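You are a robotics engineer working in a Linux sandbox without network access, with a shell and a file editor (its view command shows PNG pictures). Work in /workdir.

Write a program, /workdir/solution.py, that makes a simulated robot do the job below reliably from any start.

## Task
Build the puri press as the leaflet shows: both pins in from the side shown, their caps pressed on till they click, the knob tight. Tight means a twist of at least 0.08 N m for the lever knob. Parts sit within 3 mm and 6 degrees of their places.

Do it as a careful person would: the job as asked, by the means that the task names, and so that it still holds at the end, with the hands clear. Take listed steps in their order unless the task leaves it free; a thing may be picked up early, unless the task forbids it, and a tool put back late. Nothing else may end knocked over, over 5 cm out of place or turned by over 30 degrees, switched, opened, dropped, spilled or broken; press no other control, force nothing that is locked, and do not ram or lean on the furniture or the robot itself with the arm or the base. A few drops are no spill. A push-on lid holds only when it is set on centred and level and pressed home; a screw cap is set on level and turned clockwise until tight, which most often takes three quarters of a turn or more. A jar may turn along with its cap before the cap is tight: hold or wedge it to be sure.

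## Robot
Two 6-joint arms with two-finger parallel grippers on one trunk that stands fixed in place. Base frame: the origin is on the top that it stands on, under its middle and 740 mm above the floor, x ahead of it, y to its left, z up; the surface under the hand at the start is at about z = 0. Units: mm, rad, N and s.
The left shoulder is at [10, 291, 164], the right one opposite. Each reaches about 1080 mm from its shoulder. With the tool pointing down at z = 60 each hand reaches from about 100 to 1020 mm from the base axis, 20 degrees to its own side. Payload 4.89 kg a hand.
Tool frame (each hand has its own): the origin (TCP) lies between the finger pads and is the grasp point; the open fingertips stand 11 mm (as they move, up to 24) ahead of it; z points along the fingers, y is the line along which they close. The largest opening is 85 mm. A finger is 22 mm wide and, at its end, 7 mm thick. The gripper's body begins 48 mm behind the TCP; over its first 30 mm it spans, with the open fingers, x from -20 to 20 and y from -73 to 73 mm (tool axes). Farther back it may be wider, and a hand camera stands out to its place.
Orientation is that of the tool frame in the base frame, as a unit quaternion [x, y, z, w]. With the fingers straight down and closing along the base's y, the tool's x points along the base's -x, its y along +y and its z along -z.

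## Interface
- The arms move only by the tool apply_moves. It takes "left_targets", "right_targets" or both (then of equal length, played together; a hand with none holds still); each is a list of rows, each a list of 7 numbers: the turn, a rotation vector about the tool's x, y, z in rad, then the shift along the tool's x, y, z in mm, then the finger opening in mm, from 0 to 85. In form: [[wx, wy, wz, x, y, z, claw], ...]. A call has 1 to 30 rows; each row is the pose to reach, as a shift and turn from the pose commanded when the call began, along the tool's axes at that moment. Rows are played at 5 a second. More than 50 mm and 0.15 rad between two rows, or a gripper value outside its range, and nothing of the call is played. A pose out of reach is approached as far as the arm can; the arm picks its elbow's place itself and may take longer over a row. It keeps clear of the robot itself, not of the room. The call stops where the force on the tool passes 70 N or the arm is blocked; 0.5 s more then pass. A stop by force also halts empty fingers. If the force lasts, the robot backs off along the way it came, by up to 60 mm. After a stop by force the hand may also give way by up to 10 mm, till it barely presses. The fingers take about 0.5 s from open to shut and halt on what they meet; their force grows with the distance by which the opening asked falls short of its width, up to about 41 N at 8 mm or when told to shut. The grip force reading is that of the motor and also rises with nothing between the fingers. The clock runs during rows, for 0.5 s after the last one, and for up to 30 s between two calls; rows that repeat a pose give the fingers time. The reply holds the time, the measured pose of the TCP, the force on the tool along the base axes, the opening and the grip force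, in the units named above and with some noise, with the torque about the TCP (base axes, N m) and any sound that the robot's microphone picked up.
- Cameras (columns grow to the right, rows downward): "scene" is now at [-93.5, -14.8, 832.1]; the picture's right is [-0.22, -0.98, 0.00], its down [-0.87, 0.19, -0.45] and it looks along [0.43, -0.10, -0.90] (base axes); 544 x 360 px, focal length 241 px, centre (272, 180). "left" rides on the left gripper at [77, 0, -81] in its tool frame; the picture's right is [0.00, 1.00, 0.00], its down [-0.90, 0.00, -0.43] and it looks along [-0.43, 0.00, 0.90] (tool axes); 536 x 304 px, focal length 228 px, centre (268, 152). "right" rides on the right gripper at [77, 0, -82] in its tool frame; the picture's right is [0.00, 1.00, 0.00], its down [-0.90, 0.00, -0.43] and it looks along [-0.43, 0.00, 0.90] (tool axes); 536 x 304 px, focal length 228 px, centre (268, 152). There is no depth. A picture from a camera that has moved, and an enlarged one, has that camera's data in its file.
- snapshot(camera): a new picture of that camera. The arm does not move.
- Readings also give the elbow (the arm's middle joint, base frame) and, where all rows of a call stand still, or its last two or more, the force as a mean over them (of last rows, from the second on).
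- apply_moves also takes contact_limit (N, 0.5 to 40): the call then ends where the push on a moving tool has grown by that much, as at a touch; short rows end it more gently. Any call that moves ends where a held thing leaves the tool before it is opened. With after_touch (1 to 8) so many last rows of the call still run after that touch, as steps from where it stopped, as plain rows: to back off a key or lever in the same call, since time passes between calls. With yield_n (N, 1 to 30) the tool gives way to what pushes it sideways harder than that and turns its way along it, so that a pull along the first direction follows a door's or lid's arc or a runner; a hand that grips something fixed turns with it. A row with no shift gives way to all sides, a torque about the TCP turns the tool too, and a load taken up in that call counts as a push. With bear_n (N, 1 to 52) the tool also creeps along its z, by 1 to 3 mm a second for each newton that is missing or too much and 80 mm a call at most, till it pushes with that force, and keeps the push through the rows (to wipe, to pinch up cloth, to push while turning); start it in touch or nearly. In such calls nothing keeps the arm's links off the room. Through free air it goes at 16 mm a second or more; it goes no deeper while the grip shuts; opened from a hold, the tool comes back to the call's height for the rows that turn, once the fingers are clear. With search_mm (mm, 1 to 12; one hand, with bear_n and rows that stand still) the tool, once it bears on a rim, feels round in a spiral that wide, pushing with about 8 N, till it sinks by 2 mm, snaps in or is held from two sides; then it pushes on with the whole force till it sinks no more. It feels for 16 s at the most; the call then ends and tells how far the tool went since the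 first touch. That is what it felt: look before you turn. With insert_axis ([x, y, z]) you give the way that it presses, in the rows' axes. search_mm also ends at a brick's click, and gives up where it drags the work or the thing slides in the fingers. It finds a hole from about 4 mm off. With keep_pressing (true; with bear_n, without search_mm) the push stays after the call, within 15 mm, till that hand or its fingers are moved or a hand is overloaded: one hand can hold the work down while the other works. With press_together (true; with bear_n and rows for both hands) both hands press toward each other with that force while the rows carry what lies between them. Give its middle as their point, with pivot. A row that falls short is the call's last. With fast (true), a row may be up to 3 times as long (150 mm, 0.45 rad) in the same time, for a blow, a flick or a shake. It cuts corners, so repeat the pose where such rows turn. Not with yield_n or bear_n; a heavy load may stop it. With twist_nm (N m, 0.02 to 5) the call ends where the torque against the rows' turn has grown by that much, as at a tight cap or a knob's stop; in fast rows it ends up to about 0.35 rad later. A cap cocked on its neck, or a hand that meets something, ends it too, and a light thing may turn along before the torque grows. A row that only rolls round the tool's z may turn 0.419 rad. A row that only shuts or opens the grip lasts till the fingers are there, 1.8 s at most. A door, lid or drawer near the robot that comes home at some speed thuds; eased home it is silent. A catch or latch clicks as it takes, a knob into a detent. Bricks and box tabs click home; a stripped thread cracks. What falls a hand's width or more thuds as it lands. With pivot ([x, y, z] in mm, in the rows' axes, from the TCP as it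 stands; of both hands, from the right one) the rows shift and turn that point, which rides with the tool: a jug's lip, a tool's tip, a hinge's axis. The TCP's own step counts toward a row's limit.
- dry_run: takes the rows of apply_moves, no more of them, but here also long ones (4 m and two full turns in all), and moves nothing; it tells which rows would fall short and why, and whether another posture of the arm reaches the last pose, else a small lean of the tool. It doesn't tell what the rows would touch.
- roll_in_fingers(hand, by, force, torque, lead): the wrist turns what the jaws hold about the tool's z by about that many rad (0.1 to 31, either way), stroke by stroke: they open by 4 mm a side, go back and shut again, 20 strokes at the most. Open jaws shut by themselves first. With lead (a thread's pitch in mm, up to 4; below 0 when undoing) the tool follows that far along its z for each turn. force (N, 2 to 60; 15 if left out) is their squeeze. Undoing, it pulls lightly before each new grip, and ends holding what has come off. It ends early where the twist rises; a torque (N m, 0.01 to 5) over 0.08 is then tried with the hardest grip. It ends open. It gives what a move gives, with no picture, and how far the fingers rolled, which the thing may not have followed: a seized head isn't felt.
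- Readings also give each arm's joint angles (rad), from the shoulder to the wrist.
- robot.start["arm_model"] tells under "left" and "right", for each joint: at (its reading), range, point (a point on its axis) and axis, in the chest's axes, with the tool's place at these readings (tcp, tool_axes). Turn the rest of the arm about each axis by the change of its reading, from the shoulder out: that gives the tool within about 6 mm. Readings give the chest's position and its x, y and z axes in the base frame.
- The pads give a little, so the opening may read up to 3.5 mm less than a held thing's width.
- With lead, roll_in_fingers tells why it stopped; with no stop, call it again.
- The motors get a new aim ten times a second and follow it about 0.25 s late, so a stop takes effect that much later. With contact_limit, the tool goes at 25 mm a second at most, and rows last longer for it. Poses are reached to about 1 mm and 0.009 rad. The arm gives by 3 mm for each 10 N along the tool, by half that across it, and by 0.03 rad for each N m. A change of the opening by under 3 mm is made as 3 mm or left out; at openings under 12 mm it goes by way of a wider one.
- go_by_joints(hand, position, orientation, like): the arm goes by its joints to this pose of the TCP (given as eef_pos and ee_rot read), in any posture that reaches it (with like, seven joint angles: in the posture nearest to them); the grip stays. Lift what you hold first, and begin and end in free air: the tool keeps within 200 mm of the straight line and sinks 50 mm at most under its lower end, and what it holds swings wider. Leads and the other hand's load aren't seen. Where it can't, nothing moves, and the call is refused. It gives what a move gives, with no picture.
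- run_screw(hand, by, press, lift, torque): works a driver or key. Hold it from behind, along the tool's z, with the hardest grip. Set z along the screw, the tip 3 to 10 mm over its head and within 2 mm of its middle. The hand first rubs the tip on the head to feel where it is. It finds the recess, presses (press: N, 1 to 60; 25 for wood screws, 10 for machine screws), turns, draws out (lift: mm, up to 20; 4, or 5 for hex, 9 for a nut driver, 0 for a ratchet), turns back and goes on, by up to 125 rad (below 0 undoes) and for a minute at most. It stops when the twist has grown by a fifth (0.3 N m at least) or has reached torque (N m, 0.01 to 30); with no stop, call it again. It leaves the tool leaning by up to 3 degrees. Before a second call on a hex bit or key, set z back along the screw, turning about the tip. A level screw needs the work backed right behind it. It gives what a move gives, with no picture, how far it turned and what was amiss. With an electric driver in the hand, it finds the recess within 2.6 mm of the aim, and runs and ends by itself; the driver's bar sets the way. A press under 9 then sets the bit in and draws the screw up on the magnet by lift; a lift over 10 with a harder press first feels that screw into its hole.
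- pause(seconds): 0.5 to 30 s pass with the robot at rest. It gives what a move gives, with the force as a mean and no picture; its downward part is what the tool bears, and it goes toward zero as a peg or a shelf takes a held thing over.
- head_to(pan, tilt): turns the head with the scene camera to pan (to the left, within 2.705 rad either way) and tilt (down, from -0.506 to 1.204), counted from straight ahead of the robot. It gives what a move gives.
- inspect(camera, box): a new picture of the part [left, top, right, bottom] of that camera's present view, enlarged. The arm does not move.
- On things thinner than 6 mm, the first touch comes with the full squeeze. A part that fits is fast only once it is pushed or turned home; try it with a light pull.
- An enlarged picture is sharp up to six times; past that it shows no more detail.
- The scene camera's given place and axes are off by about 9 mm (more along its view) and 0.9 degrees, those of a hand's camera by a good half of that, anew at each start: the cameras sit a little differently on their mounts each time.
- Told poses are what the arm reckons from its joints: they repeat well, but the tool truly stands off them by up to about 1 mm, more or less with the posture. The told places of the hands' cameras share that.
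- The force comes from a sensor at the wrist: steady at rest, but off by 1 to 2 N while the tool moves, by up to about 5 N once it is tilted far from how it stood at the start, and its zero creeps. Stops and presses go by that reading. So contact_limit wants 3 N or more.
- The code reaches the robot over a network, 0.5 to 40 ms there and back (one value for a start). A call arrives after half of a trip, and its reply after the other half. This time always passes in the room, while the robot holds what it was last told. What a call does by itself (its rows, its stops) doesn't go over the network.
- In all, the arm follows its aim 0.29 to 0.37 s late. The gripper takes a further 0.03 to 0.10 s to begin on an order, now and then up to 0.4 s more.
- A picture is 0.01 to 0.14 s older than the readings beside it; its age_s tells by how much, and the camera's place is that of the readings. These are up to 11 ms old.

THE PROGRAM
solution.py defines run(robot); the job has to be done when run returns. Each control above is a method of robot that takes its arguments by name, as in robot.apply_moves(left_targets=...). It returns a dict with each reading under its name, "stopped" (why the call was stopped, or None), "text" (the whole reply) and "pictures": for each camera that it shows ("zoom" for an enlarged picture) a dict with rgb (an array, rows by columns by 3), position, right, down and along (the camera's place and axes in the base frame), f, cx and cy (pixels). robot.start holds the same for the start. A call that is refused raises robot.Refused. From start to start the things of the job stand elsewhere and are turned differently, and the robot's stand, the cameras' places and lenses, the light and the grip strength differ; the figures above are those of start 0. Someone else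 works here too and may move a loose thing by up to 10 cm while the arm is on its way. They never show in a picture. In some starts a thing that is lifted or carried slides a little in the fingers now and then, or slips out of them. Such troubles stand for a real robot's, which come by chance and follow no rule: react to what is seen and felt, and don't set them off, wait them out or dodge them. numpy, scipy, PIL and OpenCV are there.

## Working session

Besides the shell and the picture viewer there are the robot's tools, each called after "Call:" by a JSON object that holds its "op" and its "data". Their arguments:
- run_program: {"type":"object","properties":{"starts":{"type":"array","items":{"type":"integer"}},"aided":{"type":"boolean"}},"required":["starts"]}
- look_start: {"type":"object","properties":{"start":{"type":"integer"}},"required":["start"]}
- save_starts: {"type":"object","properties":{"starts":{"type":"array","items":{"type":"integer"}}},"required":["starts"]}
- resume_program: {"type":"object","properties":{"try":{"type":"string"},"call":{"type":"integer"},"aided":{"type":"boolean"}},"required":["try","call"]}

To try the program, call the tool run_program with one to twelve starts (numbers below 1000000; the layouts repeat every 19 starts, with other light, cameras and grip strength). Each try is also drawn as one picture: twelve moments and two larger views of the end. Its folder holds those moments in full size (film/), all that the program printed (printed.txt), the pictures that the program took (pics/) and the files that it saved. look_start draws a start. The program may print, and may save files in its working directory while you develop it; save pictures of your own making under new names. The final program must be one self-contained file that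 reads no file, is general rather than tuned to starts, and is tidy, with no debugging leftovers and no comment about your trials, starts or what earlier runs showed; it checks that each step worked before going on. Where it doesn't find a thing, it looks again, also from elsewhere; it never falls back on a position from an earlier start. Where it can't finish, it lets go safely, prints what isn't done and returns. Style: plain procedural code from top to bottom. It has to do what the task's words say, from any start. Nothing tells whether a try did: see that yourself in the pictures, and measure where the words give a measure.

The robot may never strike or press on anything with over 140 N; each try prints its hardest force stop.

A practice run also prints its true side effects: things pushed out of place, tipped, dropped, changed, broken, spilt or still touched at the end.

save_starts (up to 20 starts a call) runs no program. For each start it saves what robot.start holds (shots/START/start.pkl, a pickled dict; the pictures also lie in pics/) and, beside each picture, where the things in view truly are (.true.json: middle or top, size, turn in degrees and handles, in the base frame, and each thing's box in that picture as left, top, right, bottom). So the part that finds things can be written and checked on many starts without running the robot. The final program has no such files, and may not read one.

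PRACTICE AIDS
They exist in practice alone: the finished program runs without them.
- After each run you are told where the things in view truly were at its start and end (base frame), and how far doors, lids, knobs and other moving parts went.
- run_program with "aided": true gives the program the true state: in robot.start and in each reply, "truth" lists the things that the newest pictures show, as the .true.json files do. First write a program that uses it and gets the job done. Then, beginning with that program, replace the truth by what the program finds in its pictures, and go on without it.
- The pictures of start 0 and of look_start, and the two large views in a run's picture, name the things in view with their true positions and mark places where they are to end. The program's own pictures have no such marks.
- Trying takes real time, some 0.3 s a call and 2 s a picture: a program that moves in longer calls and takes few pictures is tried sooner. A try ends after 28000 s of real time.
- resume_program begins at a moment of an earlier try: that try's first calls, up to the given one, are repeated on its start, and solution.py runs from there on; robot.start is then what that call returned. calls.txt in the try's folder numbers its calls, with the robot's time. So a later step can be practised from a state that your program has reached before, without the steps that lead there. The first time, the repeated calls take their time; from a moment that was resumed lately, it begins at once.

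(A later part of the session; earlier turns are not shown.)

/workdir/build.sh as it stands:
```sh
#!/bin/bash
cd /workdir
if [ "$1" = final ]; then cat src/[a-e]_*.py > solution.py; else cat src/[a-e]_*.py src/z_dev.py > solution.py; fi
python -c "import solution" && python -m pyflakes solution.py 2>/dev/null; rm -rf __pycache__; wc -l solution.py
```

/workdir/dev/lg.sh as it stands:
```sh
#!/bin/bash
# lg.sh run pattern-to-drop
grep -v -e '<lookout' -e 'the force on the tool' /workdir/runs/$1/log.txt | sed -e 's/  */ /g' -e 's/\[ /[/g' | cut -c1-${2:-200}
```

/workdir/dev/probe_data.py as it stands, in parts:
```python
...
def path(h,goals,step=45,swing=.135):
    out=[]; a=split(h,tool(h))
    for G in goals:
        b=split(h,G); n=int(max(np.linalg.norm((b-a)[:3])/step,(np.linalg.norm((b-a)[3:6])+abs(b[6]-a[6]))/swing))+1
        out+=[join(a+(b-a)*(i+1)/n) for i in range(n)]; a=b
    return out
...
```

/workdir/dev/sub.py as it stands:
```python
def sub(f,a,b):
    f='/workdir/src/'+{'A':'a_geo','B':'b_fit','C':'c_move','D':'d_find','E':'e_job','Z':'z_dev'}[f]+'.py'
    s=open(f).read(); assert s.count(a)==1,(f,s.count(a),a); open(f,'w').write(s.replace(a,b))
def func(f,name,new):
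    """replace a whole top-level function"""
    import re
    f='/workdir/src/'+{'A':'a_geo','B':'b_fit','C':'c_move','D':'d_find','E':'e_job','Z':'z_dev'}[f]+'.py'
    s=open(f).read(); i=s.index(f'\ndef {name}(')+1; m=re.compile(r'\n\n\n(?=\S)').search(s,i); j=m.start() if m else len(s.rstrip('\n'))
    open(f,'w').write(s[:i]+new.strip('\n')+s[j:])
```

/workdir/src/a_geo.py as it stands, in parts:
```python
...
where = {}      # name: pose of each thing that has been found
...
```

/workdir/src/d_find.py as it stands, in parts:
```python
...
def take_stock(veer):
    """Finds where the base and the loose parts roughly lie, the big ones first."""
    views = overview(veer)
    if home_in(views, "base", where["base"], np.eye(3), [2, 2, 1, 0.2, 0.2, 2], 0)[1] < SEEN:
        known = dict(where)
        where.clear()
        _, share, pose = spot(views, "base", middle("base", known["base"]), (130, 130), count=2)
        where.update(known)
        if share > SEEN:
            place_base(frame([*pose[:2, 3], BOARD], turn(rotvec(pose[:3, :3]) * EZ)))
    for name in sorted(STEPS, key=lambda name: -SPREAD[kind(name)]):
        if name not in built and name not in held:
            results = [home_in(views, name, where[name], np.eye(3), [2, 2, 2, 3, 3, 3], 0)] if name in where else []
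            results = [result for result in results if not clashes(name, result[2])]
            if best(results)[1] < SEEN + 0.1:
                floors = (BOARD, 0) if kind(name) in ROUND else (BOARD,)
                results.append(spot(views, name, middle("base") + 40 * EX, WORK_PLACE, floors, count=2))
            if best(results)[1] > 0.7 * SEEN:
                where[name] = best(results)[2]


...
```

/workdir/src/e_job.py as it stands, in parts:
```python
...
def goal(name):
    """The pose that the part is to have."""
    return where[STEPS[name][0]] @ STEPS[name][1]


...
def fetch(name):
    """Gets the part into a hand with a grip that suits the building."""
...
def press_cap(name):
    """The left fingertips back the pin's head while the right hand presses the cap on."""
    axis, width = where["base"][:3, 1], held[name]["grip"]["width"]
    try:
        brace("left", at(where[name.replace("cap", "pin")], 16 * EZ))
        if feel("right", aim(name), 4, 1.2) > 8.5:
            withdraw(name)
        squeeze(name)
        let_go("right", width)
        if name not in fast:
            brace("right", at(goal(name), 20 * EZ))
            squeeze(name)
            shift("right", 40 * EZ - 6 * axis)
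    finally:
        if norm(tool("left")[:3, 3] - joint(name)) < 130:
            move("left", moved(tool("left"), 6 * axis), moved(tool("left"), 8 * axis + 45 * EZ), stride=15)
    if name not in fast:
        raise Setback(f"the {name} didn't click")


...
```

Call:
{"op": "run_program", "data": {"starts": [2043,2062], "aided": true}}

```text
start 2043: the program ran to its end; ended at 110 s after 154 calls; force stops 0; side effects: none; picture: runs/039_start2043/film.png
truly, at the start (base frame, mm): press plate middle [269.0, 195.0, 25.0], turned -90.0 degrees; press lever middle [243.0, -155.0, 33.0], turned -90.0 degrees; hinge pin middle [137.0, 243.0, 26.0], turned -85.0 degrees; hinge pin middle [137.0, 139.0, 26.0], turned -85.0 degrees; lever knob middle [308.0, -266.0, 28.0], turned 91.0 degrees; puri press leaflet middle [496.0, 44.0, 133.0], turned -90.0 degrees; red chutney pot middle [428.0, 471.0, 26.0], turned -90.0 degrees
truly, at the end (base frame, mm): press plate middle [269.0, 195.0, 25.0], turned -90.0 degrees; press lever middle [243.0, -155.0, 33.0], turned -90.0 degrees; hinge pin middle [137.0, 243.0, 26.0], turned -85.0 degrees; hinge pin middle [137.0, 139.0, 26.0], turned -85.0 degrees; lever knob middle [308.0, -266.0, 28.0], turned 91.0 degrees; pin cap middle [149.0, -233.0, 28.0], turned 0.0 degrees; pin cap middle [209.0, -233.0, 28.0], turned 0.0 degrees; red chutney pot middle [428.0, 471.0, 26.0], turned -90.0 degrees; egg pakoda middle [344.0, 471.0, 25.0], turned -60.0 degrees; platter middle [350.0, 510.0, 6.0], turned -90.0 degrees

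start 2062: the program ran to its end; ended at 106 s after 150 calls; force stops 0; side effects: none; picture: runs/039_start2062/film.png
truly, at the start (base frame, mm): press plate middle [269.0, 195.0, 25.0], turned -90.0 degrees; press lever middle [243.0, -155.0, 33.0], turned -90.0 degrees; hinge pin middle [137.0, 243.0, 26.0], turned -85.0 degrees; hinge pin middle [137.0, 139.0, 26.0], turned -85.0 degrees; lever knob middle [308.0, -266.0, 28.0], turned 91.0 degrees; pin cap middle [149.0, -233.0, 28.0], turned 0.0 degrees; pin cap middle [209.0, -233.0, 28.0], turned 0.0 degrees; puri press leaflet middle [496.0, 44.0, 133.0], turned -90.0 degrees; red chutney pot middle [428.0, 471.0, 26.0], turned -90.0 degrees; press base middle [232.0, 0.0, 45.0], turned -90.0 degrees; small bamboo board middle [240.0, 0.0, 13.0], turned -90.0 degrees; egg pakoda middle [344.0, 471.0, 25.0], turned -60.0 degrees
truly, at the end (base frame, mm): press plate middle [269.0, 195.0, 25.0], turned -90.0 degrees; press lever middle [243.0, -155.0, 33.0], turned -90.0 degrees; hinge pin middle [137.0, 243.0, 26.0], turned -85.0 degrees; hinge pin middle [137.0, 139.0, 26.0], turned -85.0 degrees; lever knob middle [308.0, -266.0, 28.0], turned 91.0 degrees; pin cap middle [149.0, -233.0, 28.0], turned 0.0 degrees; pin cap middle [209.0, -233.0, 28.0], turned 0.0 degrees; green chutney pot middle [428.0, 549.0, 26.0], turned -90.0 degrees; red chutney pot middle [428.0, 471.0, 26.0], turned -90.0 degrees; egg pakoda middle [344.0, 471.0, 25.0], turned -60.0 degrees; platter middle [350.0, 510.0, 6.0], turned -90.0 degrees
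```

```bash
cd /workdir && ./build.sh; for r in runs/039*; do awk '/STAND/,0' $r/log.txt | sed -e 's/  */ /g' -e 's/hand would fall short//' | grep -E 'STAND|OK|plan_pick' | cut -c1-230 | head -30; done
```

```text
1641 solution.py
 71.2 132 STAND (232, -100) near cap [ 149.75 -332.96 27.26]
 71.2 200 right [ 162. -333. 36.] z[-0.81 -0.02 -0.59] x[-0.59 -0.01 0.81] 19 OK
 71.2 200 right [279. 74. 36.] z[ 0. 0. -1.] x[-1. 0. -0.] 20 OK
 71.2 200 <plan_pick right [ 166. -333. 39.] z[-0.81 -0.02 -0.59] x[-0.59 -0.01 0.81] rest [279. 74. 41.] z[ 0. 0. -1.] x[-1. 0. -0.] dry 22
 71.2 200 STAND (232, 100) near pin [137.54 242.8 26.24]
 71.2 202 left [137. 266. 38.] z[-0. 0.39 -0.92] x[-0.01 0.92 0.39] 24 OK
 71.2 202 left [139. 134. 78.] z[-0. 0.38 -0.92] x[-0. 0.92 0.38] 24 OK
 71.2 202 <plan_pick left [137. 264. 43.] z[-0. 0.39 -0.92] x[-0.01 0.92 0.39] rest None dry 22
 71.2 202 STAND (232, 90) near pin [137.54 232.8 26.24]
 71.2 204 left [137. 256. 38.] z[-0. 0.39 -0.92] x[-0.01 0.92 0.39] 24 OK
 71.2 204 left [139. 124. 78.] z[-0. 0.38 -0.92] x[-0. 0.92 0.38] 24 OK
 71.2 204 <plan_pick left [137. 254. 43.] z[-0. 0.39 -0.92] x[-0.01 0.92 0.39] rest None dry 22
 70.0 131 STAND (232, -100) near cap [ 149.09 -333.12 27.22]
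 70.0 196 right [ 161. -333. 36.] z[-0.81 0.01 -0.59] x[-0.59 0.01 0.81] 19 OK
 70.0 196 right [279. 73. 36.] z[ 0. 0. -1.] x[-1. 0. -0.] 20 OK
 70.0 196 <plan_pick right [ 165. -333. 39.] z[-0.81 0.01 -0.59] x[-0.59 0.01 0.81] rest [279. 73. 41.] z[ 0. 0. -1.] x[-1. 0. -0.] dry 22
 70.0 196 STAND (232, 100) near pin [136.95 242.77 26.47]
 70.0 198 left [137. 266. 38.] z[-0. 0.38 -0.92] x[-0. 0.92 0.38] 24 OK
 70.0 198 left [139. 135. 78.] z[ 0. 0.38 -0.92] x[0. 0.92 0.38] 25 OK
 70.0 198 <plan_pick left [137. 264. 43.] z[-0. 0.38 -0.92] x[-0. 0.92 0.38] rest None dry 22
 70.0 198 STAND (232, 90) near pin [136.95 232.77 26.47]
 70.0 200 left [137. 256. 38.] z[-0. 0.38 -0.92] x[-0. 0.92 0.38] 24 OK
 70.0 200 left [139. 125. 78.] z[ 0. 0.38 -0.92] x[0. 0.92 0.38] 24 OK
 70.0 200 <plan_pick left [137. 254. 43.] z[-0. 0.38 -0.92] x[-0. 0.92 0.38] rest None dry 22
```

```bash
cd /workdir && sed -i "s/^    spots = .*/    spots = [((232, 100), ('near pin', 'far pin'))]/" dev/b4.py && cat src/[a-e]_*.py src/z_dev.py dev/b4.py > solution.py; python -c "import solution"
```

```text
(no output)
```

Call:
{"op": "run_program", "data": {"starts": [2043,2062], "aided": true}}

```text
start 2043: the program ran to its end; ended at 147 s after 577 calls; force stops 0; side effects: none; picture: runs/040_start2043/film.png
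truly, at the start (base frame, mm): press plate middle [269.0, 195.0, 25.0], turned -90.0 degrees; press lever middle [243.0, -155.0, 33.0], turned -90.0 degrees; hinge pin middle [137.0, 243.0, 26.0], turned -85.0 degrees; hinge pin middle [137.0, 139.0, 26.0], turned -85.0 degrees; lever knob middle [308.0, -266.0, 28.0], turned 91.0 degrees; puri press leaflet middle [496.0, 44.0, 133.0], turned -90.0 degrees; red chutney pot middle [428.0, 471.0, 26.0], turned -90.0 degrees
truly, at the end (base frame, mm): press plate middle [269.0, 195.0, 25.0], turned -90.0 degrees; press lever middle [243.0, -155.0, 33.0], turned -90.0 degrees; hinge pin middle [137.0, 243.0, 26.0], turned -85.0 degrees; hinge pin middle [137.0, 139.0, 26.0], turned -85.0 degrees; lever knob middle [308.0, -266.0, 28.0], turned 91.0 degrees; pin cap middle [149.0, -233.0, 28.0], turned 0.0 degrees; pin cap middle [209.0, -233.0, 28.0], turned 0.0 degrees; red chutney pot middle [428.0, 471.0, 26.0], turned -90.0 degrees; egg pakoda middle [344.0, 471.0, 25.0], turned -60.0 degrees; platter middle [350.0, 510.0, 6.0], turned -90.0 degrees

start 2062: the program ran to its end; ended at 134 s after 569 calls; force stops 0; side effects: none; picture: runs/040_start2062/film.png
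truly, at the start (base frame, mm): press plate middle [269.0, 195.0, 25.0], turned -90.0 degrees; press lever middle [243.0, -155.0, 33.0], turned -90.0 degrees; hinge pin middle [137.0, 243.0, 26.0], turned -85.0 degrees; hinge pin middle [137.0, 139.0, 26.0], turned -85.0 degrees; lever knob middle [308.0, -266.0, 28.0], turned 91.0 degrees; pin cap middle [149.0, -233.0, 28.0], turned 0.0 degrees; pin cap middle [209.0, -233.0, 28.0], turned 0.0 degrees; puri press leaflet middle [496.0, 44.0, 133.0], turned -90.0 degrees; red chutney pot middle [428.0, 471.0, 26.0], turned -90.0 degrees; press base middle [232.0, 0.0, 45.0], turned -90.0 degrees; small bamboo board middle [240.0, 0.0, 13.0], turned -90.0 degrees; egg pakoda middle [344.0, 471.0, 25.0], turned -60.0 degrees
truly, at the end (base frame, mm): press plate middle [269.0, 195.0, 25.0], turned -90.0 degrees; press lever middle [243.0, -155.0, 33.0], turned -90.0 degrees; hinge pin middle [137.0, 243.0, 26.0], turned -85.0 degrees; hinge pin middle [137.0, 139.0, 26.0], turned -85.0 degrees; lever knob middle [308.0, -266.0, 28.0], turned 91.0 degrees; pin cap middle [149.0, -233.0, 28.0], turned 0.0 degrees; pin cap middle [209.0, -233.0, 28.0], turned 0.0 degrees; green chutney pot middle [428.0, 549.0, 26.0], turned -90.0 degrees; red chutney pot middle [428.0, 471.0, 26.0], turned -90.0 degrees; egg pakoda middle [344.0, 471.0, 25.0], turned -60.0 degrees; platter middle [350.0, 510.0, 6.0], turned -90.0 degrees
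```

```bash
cd /workdir && ./build.sh; for r in runs/040*; do awk '/STAND/,0' $r/log.txt | sed -e 's/  */ /g' -e 's/hand would fall short//' | grep -E 'STAND|OK|plan_pick' | cut -c1-230 | head -30; done
```

```text
1641 solution.py
 70.6 140 STAND (232, 100) far pin [137.4 243.08 25.88]
 70.6 157 left [137. 266. 37.] z[-0. 0.37 -0.93] x[-0.01 0.93 0.37] 24 OK
 70.6 158 left [325. 134. 55.] z[ 0. 0.38 -0.92] x[0. 0.92 0.38] 25 OK
 70.6 158 <plan_pick left [137. 265. 42.] z[-0. 0.37 -0.93] x[-0.01 0.93 0.37] rest None dry 22
 70.6 158 STAND (232, 100) near pin [137.48 347.35 26.17]
 70.6 458 !! plan_pick no hand can get at the near pin
 70.2 140 STAND (232, 100) far pin [136.86 243.28 25.45]
 70.2 158 left [137. 266. 38.] z[ 0. 0.39 -0.92] x[0. 0.92 0.39] 24 OK
 70.2 158 left [325. 134. 55.] z[ 0. 0.38 -0.92] x[0. 0.92 0.38] 25 OK
 70.2 158 <plan_pick left [137. 264. 42.] z[ 0. 0.39 -0.92] x[0. 0.92 0.39] rest None dry 22
 70.2 158 STAND (232, 100) near pin [136.71 347.17 26.01]
 70.2 451 !! plan_pick no hand can get at the near pin
```

Call:
{"op": "run_program", "data": {"starts": [5000,5001,5002,5003,5004,5005,5006,5007,5008,5009,5010,5011], "aided": true}}

```text
start 5000: the program ran to its end; ended at 797 s after 462 calls; force stops 0; side effects: none; picture: runs/041_start5000/film.png
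truly, at the start (base frame, mm): press plate middle [369.0, 95.0, 25.0], turned -90.0 degrees; press lever middle [292.0, -384.0, 25.0], turned -86.0 degrees; hinge pin middle [237.0, 143.0, 26.0], turned -85.0 degrees; hinge pin middle [237.0, 39.0, 26.0], turned -85.0 degrees; lever knob middle [327.0, -220.0, 28.0], turned 169.0 degrees; puri press leaflet middle [603.0, -168.0, 133.0], turned -87.0 degrees; red chutney pot middle [528.0, 371.0, 26.0], turned -90.0 degrees; press base middle [332.0, -100.0, 45.0], turned -90.0 degrees; egg pakoda middle [444.0, 371.0, 25.0], turned -60.0 degrees; small bamboo board middle [340.0, -100.0, 13.0], turned -90.0 degrees; egg pakoda middle [368.0, 371.0, 25.0], turned 160.0 degrees
truly, at the end (base frame, mm): press plate middle [345.0, -101.0, 45.0], turned -91.0 degrees; press lever middle [340.0, -101.0, 71.0], turned -91.0 degrees; hinge pin middle [424.0, -99.0, 42.0], turned -1.0 degrees; hinge pin middle [237.0, -96.0, 66.0], turned -2.0 degrees; lever knob middle [441.0, -102.0, 90.0], turned -175.0 degrees; pin cap middle [236.0, -129.0, 66.0], turned -1.0 degrees; pin cap middle [423.0, -132.0, 42.0], turned -1.0 degrees; green chutney pot middle [528.0, 449.0, 26.0], turned -90.0 degrees; egg pakoda middle [444.0, 449.0, 25.0], turned -130.0 degrees; egg pakoda middle [368.0, 449.0, 25.0], turned 90.0 degrees; platter middle [450.0, 410.0, 6.0], turned -90.0 degrees; red chutney pot middle [528.0, 371.0, 26.0], turned -90.0 degrees; egg pakoda middle [444.0, 371.0, 25.0], turned -60.0 degrees; egg pakoda middle [368.0, 371.0, 25.0], turned 160.0 degrees
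Setback: the plate slipped out of the fingers.
The press is built.

start 5001: the program ran to its end; ended at 772 s after 459 calls; force stops 0; side effects: none; picture: runs/041_start5001/film.png
truly, at the start (base frame, mm): press plate middle [330.0, 231.0, 25.0], turned 16.0 degrees; press lever middle [293.0, -155.0, 33.0], turned -90.0 degrees; hinge pin middle [187.0, 243.0, 26.0], turned -85.0 degrees; hinge pin middle [187.0, 139.0, 26.0], turned -85.0 degrees; lever knob middle [386.0, -202.0, 28.0], turned 78.0 degrees; pin cap middle [199.0, -233.0, 28.0], turned 0.0 degrees; pin cap middle [259.0, -233.0, 28.0], turned 0.0 degrees; puri press leaflet middle [557.0, -13.0, 133.0], turned -87.0 degrees; red chutney pot middle [478.0, 471.0, 26.0], turned -90.0 degrees; egg pakoda middle [394.0, 471.0, 25.0], turned -60.0 degrees; green chutney pot middle [478.0, 549.0, 26.0], turned -90.0 degrees; platter middle [400.0, 510.0, 6.0], turned -90.0 degrees; egg pakoda middle [318.0, 471.0, 25.0], turned 160.0 degrees; egg pakoda middle [394.0, 549.0, 25.0], turned -130.0 degrees; egg pakoda middle [318.0, 549.0, 25.0], turned 90.0 degrees
truly, at the end (base frame, mm): press plate middle [296.0, -2.0, 45.0], turned -90.0 degrees; press lever middle [291.0, -3.0, 71.0], turned -89.0 degrees; hinge pin middle [188.0, 0.0, 66.0], turned -145.0 degrees; hinge pin middle [374.0, 1.0, 42.0], turned -179.0 degrees; lever knob middle [392.0, -1.0, 90.0], turned 101.0 degrees; pin cap middle [188.0, -33.0, 66.0], turned -1.0 degrees; pin cap middle [375.0, -32.0, 42.0], turned -180.0 degrees; green chutney pot middle [478.0, 549.0, 26.0], turned -90.0 degrees; red chutney pot middle [478.0, 471.0, 26.0], turned -90.0 degrees; egg pakoda middle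 [394.0, 549.0, 25.0], turned -130.0 degrees; egg pakoda middle [394.0, 471.0, 25.0], turned -60.0 degrees; platter middle [400.0, 510.0, 6.0], turned -90.0 degrees
Setback: the far cap doesn't sit right.
The press is built.

start 5002: the program ran to its end; ended at 741 s after 426 calls; force stops 0; side effects: none; picture: runs/041_start5002/film.png
truly, at the start (base frame, mm): press plate middle [365.0, 180.0, 25.0], turned 75.0 degrees; press lever middle [300.0, -193.0, 32.0], turned 103.0 degrees; hinge pin middle [237.0, 193.0, 26.0], turned -85.0 degrees; hinge pin middle [237.0, 89.0, 26.0], turned -85.0 degrees; lever knob middle [450.0, -224.0, 28.0], turned -61.0 degrees; puri press leaflet middle [600.0, -44.0, 133.0], turned -93.0 degrees; press base middle [332.0, -50.0, 45.0], turned -90.0 degrees; small bamboo board middle [340.0, -50.0, 13.0], turned -90.0 degrees; red chutney pot middle [528.0, 421.0, 26.0], turned -90.0 degrees; egg pakoda middle [444.0, 421.0, 25.0], turned -60.0 degrees; egg pakoda middle [368.0, 421.0, 25.0], turned 160.0 degrees; platter middle [450.0, 460.0, 6.0], turned -90.0 degrees
truly, at the end (base frame, mm): press plate middle [344.0, -52.0, 45.0], turned -91.0 degrees; press lever middle [340.0, -51.0, 71.0], turned -91.0 degrees; hinge pin middle [423.0, -50.0, 42.0], turned 180.0 degrees; hinge pin middle [237.0, -46.0, 65.0], turned -179.0 degrees; lever knob middle [441.0, -52.0, 90.0], turned -42.0 degrees; pin cap middle [236.0, -79.0, 66.0], turned -1.0 degrees; pin cap middle [423.0, -83.0, 42.0], turned -1.0 degrees; green chutney pot middle [528.0, 499.0, 26.0], turned -90.0 degrees; egg pakoda middle [444.0, 499.0, 25.0], turned -130.0 degrees; egg pakoda middle [368.0, 499.0, 25.0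], turned 90.0 degrees; red chutney pot middle [528.0, 421.0, 26.0], turned -90.0 degrees; platter middle [450.0, 460.0, 6.0], turned -90.0 degrees; egg pakoda middle [444.0, 421.0, 25.0], turned -60.0 degrees; egg pakoda middle [368.0, 421.0, 25.0], turned 160.0 degrees
The press is built.

start 5003: the program ran to its end; ended at 861 s after 552 calls; force stops 0; side effects: none; picture: runs/041_start5003/film.png
truly, at the start (base frame, mm): press plate middle [250.0, 145.0, 25.0], turned -8.0 degrees; press lever middle [243.0, -205.0, 33.0], turned -90.0 degrees; hinge pin middle [137.0, 193.0, 26.0], turned -85.0 degrees; hinge pin middle [137.0, 89.0, 26.0], turned -85.0 degrees; lever knob middle [262.0, -330.0, 28.0], turned 12.0 degrees; pin cap middle [149.0, -283.0, 28.0], turned 0.0 degrees; pin cap middle [209.0, -283.0, 28.0], turned 0.0 degrees; puri press leaflet middle [513.0, -59.0, 133.0], turned -90.0 degrees; press base middle [232.0, -50.0, 45.0], turned -90.0 degrees; small bamboo board middle [240.0, -50.0, 13.0], turned -90.0 degrees
truly, at the end (base frame, mm): press plate middle [246.0, -52.0, 45.0], turned -92.0 degrees; press lever middle [243.0, -52.0, 71.0], turned -91.0 degrees; hinge pin middle [139.0, -47.0, 65.0], turned -1.0 degrees; hinge pin middle [325.0, -51.0, 42.0], turned -110.0 degrees; lever knob middle [344.0, -54.0, 90.0], turned 149.0 degrees; pin cap middle [138.0, -80.0, 65.0], turned -1.0 degrees; pin cap middle [324.0, -85.0, 42.0], turned -1.0 degrees; green chutney pot middle [428.0, 499.0, 26.0], turned -90.0 degrees; red chutney pot middle [428.0, 421.0, 26.0], turned -90.0 degrees; platter middle [350.0, 460.0, 6.0], turned -90.0 degrees; egg pakoda middle [344.0, 421.0, 25.0], turned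 -60.0 degrees
Setback: the lever sat askew.
The press is built.

start 5004: the program ran to its end; ended at 776 s after 432 calls; force stops 0; side effects: none; picture: runs/041_start5004/film.png
truly, at the start (base frame, mm): press plate middle [319.0, 195.0, 25.0], turned -90.0 degrees; press lever middle [280.0, -149.0, 33.0], turned -90.0 degrees; hinge pin middle [187.0, 243.0, 26.0], turned -85.0 degrees; hinge pin middle [187.0, 139.0, 26.0], turned -85.0 degrees; lever knob middle [303.0, -277.0, 28.0], turned 57.0 degrees; puri press leaflet middle [557.0, -46.0, 133.0], turned -90.0 degrees; red chutney pot middle [478.0, 471.0, 26.0], turned -90.0 degrees; press base middle [282.0, 0.0, 45.0], turned -90.0 degrees
truly, at the end (base frame, mm): press plate middle [295.0, -2.0, 45.0], turned -89.0 degrees; press lever middle [293.0, -3.0, 71.0], turned -89.0 degrees; hinge pin middle [374.0, 2.0, 42.0], turned -179.0 degrees; hinge pin middle [189.0, -2.0, 65.0], turned 1.0 degrees; lever knob middle [394.0, -1.0, 90.0], turned 97.0 degrees; pin cap middle [189.0, -35.0, 65.0], turned 1.0 degrees; pin cap middle [375.0, -32.0, 42.0], turned 1.0 degrees; green chutney pot middle [478.0, 549.0, 26.0], turned -90.0 degrees; red chutney pot middle [478.0, 471.0, 26.0], turned -90.0 degrees; egg pakoda middle [394.0, 549.0, 25.0], turned -130.0 degrees; egg pakoda middle [394.0, 471.0, 25.0], turned -60.0 degrees; platter middle [400.0, 510.0, 6.0], turned -90.0 degrees
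The press is built.

start 5005: the program ran to its end; ended at 978 s after 612 calls; force stops 0; side effects: none; picture: runs/041_start5005/film.png
truly, at the start (base frame, mm): press plate middle [374.0, 200.0, 25.0], turned 17.0 degrees; press lever middle [362.0, -161.0, 33.0], turned -105.0 degrees; hinge pin middle [237.0, 243.0, 26.0], turned -85.0 degrees; hinge pin middle [237.0, 139.0, 26.0], turned -85.0 degrees; lever knob middle [537.0, -268.0, 16.0], turned 108.0 degrees; puri press leaflet middle [608.0, -5.0, 133.0], turned -91.0 degrees; red chutney pot middle [528.0, 471.0, 26.0], turned -90.0 degrees; egg pakoda middle [444.0, 471.0, 25.0], turned -60.0 degrees; egg pakoda middle [368.0, 471.0, 25.0], turned 160.0 degrees; press base middle [332.0, 0.0, 45.0], turned -90.0 degrees
truly, at the end (base frame, mm): press plate middle [346.0, -3.0, 45.0], turned -90.0 degrees; press lever middle [342.0, -4.0, 71.0], turned -90.0 degrees; hinge pin middle [238.0, -1.0, 65.0], turned -171.0 degrees; hinge pin middle [424.0, 0.0, 42.0], turned -180.0 degrees; lever knob middle [443.0, -5.0, 90.0], turned -84.0 degrees; pin cap middle [425.0, -33.0, 42.0], turned 0.0 degrees; pin cap middle [238.0, -34.0, 65.0], turned -7.0 degrees; green chutney pot middle [528.0, 549.0, 26.0], turned -90.0 degrees; egg pakoda middle [444.0, 549.0, 25.0], turned -130.0 degrees; red chutney pot middle [528.0, 471.0, 26.0], turned -90.0 degrees; egg pakoda middle [444.0, 471.0, 25.0], turned -60.0 degrees; egg pakoda middle [368.0, 549.0, 25.0], turned 90.0 degrees; platter middle [450.0, 510.0, 6.0], turned -90.0 degrees; egg pakoda middle [368.0, 471.0, 25.0], turned 160.0 degrees
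Setback: the plate slipped out of the fingers.
Setback: the plate slipped out of the fingers.
The press is built.

start 5006: the program ran to its end; ended at 739 s after 423 calls; force stops 0; side effects: none; picture: runs/041_start5006/film.png
truly, at the start (base frame, mm): press plate middle [319.0, 195.0, 25.0], turned -90.0 degrees; press lever middle [293.0, -155.0, 33.0], turned -90.0 degrees; hinge pin middle [187.0, 243.0, 26.0], turned -85.0 degrees; hinge pin middle [187.0, 139.0, 26.0], turned -85.0 degrees; lever knob middle [305.0, -221.0, 28.0], turned 56.0 degrees; puri press leaflet middle [546.0, 29.0, 133.0], turned -88.0 degrees; red chutney pot middle [478.0, 471.0, 26.0], turned -90.0 degrees; press base middle [282.0, 0.0, 45.0], turned -90.0 degrees; egg pakoda middle [394.0, 471.0, 25.0], turned -60.0 degrees; small bamboo board middle [290.0, 0.0, 13.0], turned -90.0 degrees
truly, at the end (base frame, mm): press plate middle [295.0, 0.0, 45.0], turned -92.0 degrees; press lever middle [291.0, 0.0, 71.0], turned -92.0 degrees; hinge pin middle [374.0, 0.0, 42.0], turned 178.0 degrees; hinge pin middle [188.0, 7.0, 66.0], turned 178.0 degrees; lever knob middle [392.0, -2.0, 90.0], turned 78.0 degrees; pin cap middle [187.0, -26.0, 66.0], turned -3.0 degrees; pin cap middle [373.0, -33.0, 42.0], turned -2.0 degrees; green chutney pot middle [478.0, 549.0, 26.0], turned -90.0 degrees; red chutney pot middle [478.0, 471.0, 26.0], turned -90.0 degrees; egg pakoda middle [394.0, 549.0, 25.0], turned -130.0 degrees; egg pakoda middle [394.0, 471.0, 25.0], turned -60.0 degrees; platter middle [400.0, 510.0, 6.0], turned -90.0 degrees
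The press is built.

start 5007: the program ran to its end; ended at 738 s after 436 calls; force stops 0; side effects: none; picture: runs/041_start5007/film.png
truly, at the start (base frame, mm): press plate middle [269.0, 195.0, 25.0], turned -90.0 degrees; press lever middle [243.0, -155.0, 33.0], turned -90.0 degrees; hinge pin middle [137.0, 243.0, 26.0], turned -85.0 degrees; hinge pin middle [137.0, 139.0, 26.0], turned -85.0 degrees; lever knob middle [308.0, -266.0, 28.0], turned 91.0 degrees; pin cap middle [149.0, -233.0, 28.0], turned 0.0 degrees; pin cap middle [209.0, -233.0, 28.0], turned 0.0 degrees; puri press leaflet middle [496.0, 44.0, 133.0], turned -90.0 degrees; red chutney pot middle [428.0, 471.0, 26.0], turned -90.0 degrees; egg pakoda middle [344.0, 471.0, 25.0], turned -60.0 degrees; green chutney pot middle [428.0, 549.0, 26.0], turned -90.0 degrees; platter middle [350.0, 510.0, 6.0], turned -90.0 degrees; egg pakoda middle [268.0, 471.0, 25.0], turned 160.0 degrees; egg pakoda middle [344.0, 549.0, 25.0], turned -130.0 degrees; press base middle [232.0, 0.0, 45.0], turned -90.0 degrees; small bamboo board middle [240.0, 0.0, 13.0], turned -90.0 degrees
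truly, at the end (base frame, mm): press plate middle [244.0, -4.0, 45.0], turned -90.0 degrees; press lever middle [239.0, -4.0, 71.0], turned -90.0 degrees; hinge pin middle [323.0, -1.0, 42.0], turned -180.0 degrees; hinge pin middle [136.0, 0.0, 66.0], turned 180.0 degrees; lever knob middle [341.0, -4.0, 90.0], turned 126.0 degrees; pin cap middle [136.0, -33.0, 66.0], turned -180.0 degrees; pin cap middle [323.0, -34.0, 42.0], turned 0.0 degrees; green chutney pot middle [428.0, 549.0, 26.0], turned -90.0 degrees; red chutney pot middle [428.0, 471.0, 26.0], turned -90.0 degrees; egg pakoda middle [344.0, 471.0, 25.0], turned -60.0 degrees; platter middle [350.0, 510.0, 6.0], turned -90.0 degrees
The press is built.

start 5008: the program ran to its end; ended at 823 s after 548 calls; force stops 0; side effects: none; picture: runs/041_start5008/film.png
truly, at the start (base frame, mm): press plate middle [269.0, 245.0, 25.0], turned -90.0 degrees; press lever middle [243.0, -105.0, 33.0], turned -90.0 degrees; hinge pin middle [137.0, 189.0, 26.0], turned -85.0 degrees; lever knob middle [329.0, -161.0, 28.0], turned -16.0 degrees; red chutney pot middle [428.0, 521.0, 26.0], turned -90.0 degrees; puri press leaflet middle [493.0, 119.0, 133.0], turned -91.0 degrees; green chutney pot middle [428.0, 599.0, 26.0], turned -90.0 degrees; egg pakoda middle [344.0, 521.0, 25.0], turned -60.0 degrees; platter middle [350.0, 560.0, 6.0], turned -90.0 degrees
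truly, at the end (base frame, mm): press plate middle [246.0, 48.0, 45.0], turned -89.0 degrees; press lever middle [242.0, 47.0, 71.0], turned -90.0 degrees; hinge pin middle [138.0, 51.0, 65.0], turned 0.0 degrees; hinge pin middle [325.0, 51.0, 42.0], turned -180.0 degrees; lever knob middle [343.0, 47.0, 90.0], turned 10.0 degrees; pin cap middle [138.0, 17.0, 65.0], turned 0.0 degrees; pin cap middle [325.0, 18.0, 42.0], turned 0.0 degrees; red chutney pot middle [428.0, 521.0, 26.0], turned -90.0 degrees; green chutney pot middle [428.0, 599.0, 26.0], turned -90.0 degrees; platter middle [350.0, 560.0, 6.0], turned -90.0 degrees
Setback: the lever sat askew.
The press is built.

start 5009: the program ran to its end; ended at 869 s after 511 calls; force stops 0; side effects: none; picture: runs/041_start5009/film.png
truly, at the start (base frame, mm): press plate middle [369.0, 245.0, 25.0], turned -90.0 degrees; press lever middle [343.0, -105.0, 33.0], turned -90.0 degrees; hinge pin middle [237.0, 293.0, 26.0], turned -85.0 degrees; hinge pin middle [237.0, 189.0, 26.0], turned -85.0 degrees; lever knob middle [407.0, -232.0, 28.0], turned 98.0 degrees; puri press leaflet middle [606.0, 90.0, 133.0], turned -91.0 degrees; red chutney pot middle [528.0, 521.0, 26.0], turned -90.0 degrees; egg pakoda middle [444.0, 521.0, 25.0], turned -60.0 degrees; green chutney pot middle [528.0, 599.0, 26.0], turned -90.0 degrees; platter middle [450.0, 560.0, 6.0], turned -90.0 degrees
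truly, at the end (base frame, mm): press plate middle [346.0, 47.0, 45.0], turned -90.0 degrees; press lever middle [343.0, 45.0, 71.0], turned -90.0 degrees; hinge pin middle [239.0, 50.0, 65.0], turned -3.0 degrees; hinge pin middle [424.0, 49.0, 42.0], turned -180.0 degrees; lever knob middle [444.0, 44.0, 90.0], turned -172.0 degrees; pin cap middle [424.0, 16.0, 42.0], turned 0.0 degrees; pin cap middle [239.0, 17.0, 65.0], turned -180.0 degrees; red chutney pot middle [528.0, 521.0, 26.0], turned -90.0 degrees; green chutney pot middle [528.0, 599.0, 26.0], turned -90.0 degrees; egg pakoda middle [444.0, 521.0, 25.0], turned -60.0 degrees; platter middle [450.0, 560.0, 6.0], turned -90.0 degrees
Setback: the fingers didn't get down to the plate.
Setback: the plate slipped out of the fingers.
The press is built.

start 5010: the program ran to its end; ended at 764 s after 516 calls; force stops 0; side effects: none; picture: runs/041_start5010/film.png
truly, at the start (base frame, mm): press plate middle [269.0, 245.0, 25.0], turned -90.0 degrees; press lever middle [243.0, -105.0, 33.0], turned -90.0 degrees; hinge pin middle [137.0, 189.0, 26.0], turned -85.0 degrees; lever knob middle [374.0, -237.0, 28.0], turned -3.0 degrees; pin cap middle [149.0, -183.0, 28.0], turned 0.0 degrees; pin cap middle [209.0, -183.0, 28.0], turned 0.0 degrees; puri press leaflet middle [516.0, -6.0, 133.0], turned -90.0 degrees; red chutney pot middle [428.0, 521.0, 26.0], turned -90.0 degrees; egg pakoda middle [344.0, 521.0, 25.0], turned -60.0 degrees; press base middle [232.0, 50.0, 45.0], turned -90.0 degrees; small bamboo board middle [240.0, 50.0, 13.0], turned -90.0 degrees; green chutney pot middle [428.0, 599.0, 26.0], turned -90.0 degrees; platter middle [350.0, 560.0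, 6.0], turned -90.0 degrees; egg pakoda middle [268.0, 521.0, 25.0], turned 160.0 degrees
truly, at the end (base frame, mm): press plate middle [246.0, 48.0, 45.0], turned -90.0 degrees; press lever middle [241.0, 49.0, 71.0], turned -89.0 degrees; hinge pin middle [138.0, 50.0, 66.0], turned -178.0 degrees; hinge pin middle [325.0, 52.0, 42.0], turned -1.0 degrees; lever knob middle [342.0, 51.0, 90.0], turned 41.0 degrees; pin cap middle [138.0, 17.0, 66.0], turned -8.0 degrees; pin cap middle [325.0, 19.0, 42.0], turned -179.0 degrees; red chutney pot middle [428.0, 521.0, 26.0], turned -90.0 degrees; green chutney pot middle [428.0, 599.0, 26.0], turned -90.0 degrees; platter middle [350.0, 560.0, 6.0], turned -90.0 degrees
The press is built.

start 5011: the program ran to its end; ended at 778 s after 451 calls; force stops 0; side effects: none; picture: runs/041_start5011/film.png
truly, at the start (base frame, mm): press plate middle [377.0, 270.0, 25.0], turned -84.0 degrees; press lever middle [343.0, -105.0, 33.0], turned -90.0 degrees; hinge pin middle [237.0, 293.0, 26.0], turned -85.0 degrees; hinge pin middle [237.0, 189.0, 26.0], turned -85.0 degrees; lever knob middle [354.0, -226.0, 28.0], turned 143.0 degrees; puri press leaflet middle [590.0, 101.0, 133.0], turned -89.0 degrees; press base middle [332.0, 50.0, 45.0], turned -90.0 degrees; small bamboo board middle [340.0, 50.0, 13.0], turned -90.0 degrees; red chutney pot middle [528.0, 521.0, 26.0], turned -90.0 degrees; egg pakoda middle [444.0, 521.0, 25.0], turned -60.0 degrees; egg pakoda middle [368.0, 521.0, 25.0], turned 160.0 degrees; platter middle [450.0, 560.0, 6.0], turned -90.0 degrees; green chutney pot middle [528.0, 599.0, 26.0], turned -90.0 degrees; egg pakoda middle [444.0, 599.0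, 25.0], turned -130.0 degrees
truly, at the end (base frame, mm): press plate middle [345.0, 48.0, 45.0], turned -91.0 degrees; press lever middle [343.0, 47.0, 71.0], turned -90.0 degrees; hinge pin middle [239.0, 52.0, 65.0], turned 0.0 degrees; hinge pin middle [425.0, 49.0, 42.0], turned 180.0 degrees; lever knob middle [444.0, 46.0, 90.0], turned 172.0 degrees; pin cap middle [238.0, 19.0, 65.0], turned 0.0 degrees; pin cap middle [424.0, 16.0, 42.0], turned 0.0 degrees; red chutney pot middle [528.0, 521.0, 26.0], turned -90.0 degrees; green chutney pot middle [528.0, 599.0, 26.0], turned -90.0 degrees; egg pakoda middle [444.0, 521.0, 25.0], turned -60.0 degrees; egg pakoda middle [444.0, 599.0, 25.0], turned -130.0 degrees; platter middle [450.0, 560.0, 6.0], turned -90.0 degrees; egg pakoda middle [368.0, 521.0, 25.0], turned 160.0 degrees; egg pakoda middle [368.0, 599.0, 25.0], turned 90.0 degrees
Setback: the lever sat askew.
The press is built.
```

```bash
cd /workdir; for r in 5000 5005 5009; do echo == $r; dev/lg.sh 041_start$r 200 | grep -v '^ [a-z]' | awk '/build PLATE 0/,/line_up plate/' | grep -v -e overview -e take_stock -e '!! build' -e '!! pick_up the plate slip'; done; dev/lg.sh 041_start5001 250 | grep -v '^ [a-z]' | awk '/build FAR CAP 0/,/build LEVER 0/' | tail -12;  grep -h 'measure .* cap' runs/041*/log.txt | grep -v inhand | sed -e 's/  */ /g' -e 's/\[ /[/g' | cut -d' ' -f5-14 | sort
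```

```text
== 5000
 68.9 432 build PLATE 0
 107.2 458 <identify plate True [355.9 95.9 18.9] z[-0. -0. 1.] yaw-0.1 sh [0.77 0.7 ] d001
 107.2 459 <plan_pick left [371. 96. 44.] z[0. 0. -1.] x[1. -0. 0.] rest None dry 28
 114.2 465 <identify plate True [355.9 96. 19.4] z[-0. -0. 1.] yaw-0.1 sh [0.7 0.69 0.71] d002
 119.0 468 <feel left short 0.0 F[-0.6 0. 0.4]
 119.0 468 <settle left [0.39 0.23 -0. ] 0.005
 121.9 472 !! take_note the plate slipped out of the fingers
 121.9 472 build PLATE 1
 164.5 543 <identify plate True [355.7 97.9 18.7] z[-0. -0. 1.] yaw0.2 sh [0.78 0.69] d004
 164.5 545 <plan_pick left [371. 98. 44.] z[0. 0. -1.] x[1. 0. 0.] rest None dry 42
 171.7 552 <identify plate True [355.7 97.9 19.3] z[-0. -0. 1.] yaw0.3 sh [0.72 0.67 0.69] d005
 176.6 555 <feel left short 0.0 F[-0.4 0.2 0.1]
 178.6 557 <settle left [0.25 -0.31 -0.03] 0.013
 181.8 561 <pick_up opening 17.8 grip 37.7
 181.8 561 line_up plate
== 5005
 68.8 438 build PLATE 0
 107.1 466 <identify plate True [377.2 187.3 18.9] z[0. 0.01 1. ] yaw106.6 sh [0.69 0.66] d001
 107.1 467 <plan_pick left [373. 202. 44.] z[-0. -0.01 -1. ] x[-0.29 0.96 -0.01] rest None dry 28
 111.6 472 <identify plate True [377. 187. 19.2] z[0. 0.01 1. ] yaw106.7 sh [0.72 0.76 0.66] d002
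 116.4 476 <feel left short 0.0 F[0.1 -0.5 -0.2]
 118.4 478 <settle left [-0.05 -0.34 0.78] 0.007
 121.3 482 !! take_note the plate slipped out of the fingers
 121.3 482 build PLATE 1
 152.0 527 <identify plate True [376.1 187.2 19. ] z[0. 0.01 1. ] yaw106.3 sh [0.69 0.65] d004
 152.0 528 <plan_pick left [372. 202. 44.] z[-0. -0.01 -1. ] x[-0.28 0.96 -0.01] rest None dry 42
 156.6 535 <identify plate True [376. 187. 19.3] z[0. 0.01 1. ] yaw106.4 sh [0.72 0.74 0.73] d005
 161.7 540 <feel left short 0.0 F[-0.3 -0.7 0. ]
 161.7 540 <settle left [0.34 0.11 0.08] 0.009
 164.3 544 !! take_note the plate slipped out of the fingers
 164.3 544 build PLATE 2
 194.9 592 <identify plate True [376. 187.4 19. ] z[0. 0.01 1. ] yaw105.8 sh [0.67 0.68] d007
 194.9 593 <plan_pick left [372. 202. 44.] z[-0. -0.01 -1. ] x[-0.27 0.96 -0.01] rest None dry 56
 199.5 601 <identify plate True [375.9 187.2 19.3] z[0. 0.01 1. ] yaw105.9 sh [0.7 0.75 0.72] d008
 204.6 605 <feel left short 0.0 F[-0.2 0.1 0. ]
 206.6 607 <settle left [0.07 0.43 -0.19] 0.012
 209.9 611 <pick_up opening 17.9 grip 23.9
 209.9 611 line_up plate
== 5009
 70.6 455 build PLATE 0
 108.8 483 <identify plate True [356. 245.7 18.9] z[-0. -0. 1.] yaw0.2 sh [0.65 0.66] d001
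 108.8 484 <plan_pick left [371. 246. 44.] z[0. 0. -1.] x[1. 0. 0.] rest None dry 28
 117.5 491 <identify plate True [356. 245.6 19.5] z[-0. -0. 1.] yaw0.2 sh [0.57 0.69 0.72] d002
 121.4 494 <feel left short 17.1 F[0.3 0.3 1.3]
 122.9 495 !! pick_up the fingers didn't get down to the plate
 122.9 495 build PLATE 1
 157.5 545 <identify plate True [376.3 268.6 19. ] z[-0. -0. 1.] yaw-0.3 sh [0.66 0.69] d004
 157.5 548 <plan_pick left [391. 269. 44.] z[0. 0. -1.] x[-1. 0.01 -0. ] rest None dry 45
 164.4 553 <identify plate True [376.2 268.5 19.3] z[-0. -0. 1.] yaw-0.3 sh [0.66 0.65 0.8 ] d005
 169.4 557 <feel left short 0.0 F[-0.2 0.1 0.3]
 169.4 557 <settle left [-0.24 -0.11 -0.06] 0.008
 172.7 562 <pick_up opening 18.0 grip 24.8
 172.7 562 line_up plate
 279.8 711 <take_note None ['heard: snap'] FL[-0.2 14.9 0. ] FR[0.1 -15.9 2.6]
 280.8 713 <squeeze True FL[0.2 10.4 -0.1] FR[-0.1 -10.4 1.9]
 292.9 728 check far cap
 292.9 732 <measure far cap rel [1.14 4.25 2.85] rot [0. -0. 1.] base [282.49 -0.44 11.13] -0.97 sh [0.43 0.63 0.77 0.7 ] off 0.89 d018
 292.9 732 !! check the far cap doesn't sit right
 292.9 732 !! build the far cap doesn't sit right
 292.9 732 build FAR CAP 1
 292.9 732 overview (0.5,)
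 316.5 756 <take_stock d019
 316.5 756 check far cap
 325.1 767 <measure far cap rel [-0.33 1.55 1.61] rot [0.04 -0.03 1. ] base [283.4 -0.43 11.56] -1.06 sh [0.49 0.56 0.59 0.7 ] off 0.52 d020
 325.1 767 build LEVER 0
far cap rel [-0. 0.42 1.45] rot [-0.02 -0.03 1.
far cap rel [-0.06 -0.69 1.52] rot [-0.02 0.05 1.
far cap rel [-0.1 -0.23 1.17] rot [-0.01 0.02 1.
far cap rel [-0.1 0.67 1.17] rot [0.03 -0.04 1.
far cap rel [-0.33 1.55 1.61] rot [0.04 -0.03 1.
far cap rel [-0.38 -0.71 1.47] rot [0. 0.04 1.
far cap rel [0.13 -0.17 1.34] rot [0.01 0.04 1.
far cap rel [0.23 0.38 1.13] rot [-0.01 -0.03 1.
far cap rel [0.4 -0.17 1.14] rot [-0.01 0.02 1.
far cap rel [0.45 0.26 1.24] rot [-0.03 -0.03 1.
far cap rel [0.51 0.91 1.23] rot [0.01 -0.03 1.
far cap rel [1.14 4.25 2.85] rot [0. -0. 1.]
far cap rel [1.38 0.81 1.65] rot [0.02 -0.01 1.
near cap rel [-0.17 0.53 1.17] rot [0.01 -0.02 1.
near cap rel [-0.17 0.55 1.13] rot [-0.02 0.03 1.
near cap rel [-0.17 1.41 1.53] rot [-0.02 0.02 1.
near cap rel [-0.21 0.34 1.28] rot [0.02 -0.02 1.
near cap rel [-0.22 0.3 1.15] rot [-0.01 0.04 1.
near cap rel [-0.44 0.28 1.22] rot [0.02 -0. 1.
near cap rel [0.01 0.01 1.09] rot [0.01 0.04 1.
near cap rel [0.02 0.28 0.98] rot [0. 0.01 1.
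near cap rel [0.06 -0.34 1.65] rot [0.02 0.05 1.
near cap rel [0.08 -0.49 0.89] rot [0.01 0.06 1.
near cap rel [0.21 -0.03 1.25] rot [-0. 0.04 1.
near cap rel [0.33 0.3 1.33] rot [-0.03 0.01 1.
```

```bash
cd /workdir && python - <<'E'
import sys; sys.path.insert(0,'dev')
from sub import *
sub('D','''        if name not in built and name not in held:
''','''        if name not in built + fast and name not in held:
''')
sub('E','''    if name not in fast:
        if name not in held:
            fetch(name)
''','''    if name in fast:
        where[name] = goal(name)
    else:
        if name not in held:
            fetch(name)
''')
E
./build.sh; for s in 70012 70013 70014 70015 70016 70017 70018 70019 70020 70021 70022 70023; do echo -n "$((s%19)) "; done
```

```text
1643 solution.py
16 17 18 0 1 2 3 4 5 6 7 8 
```

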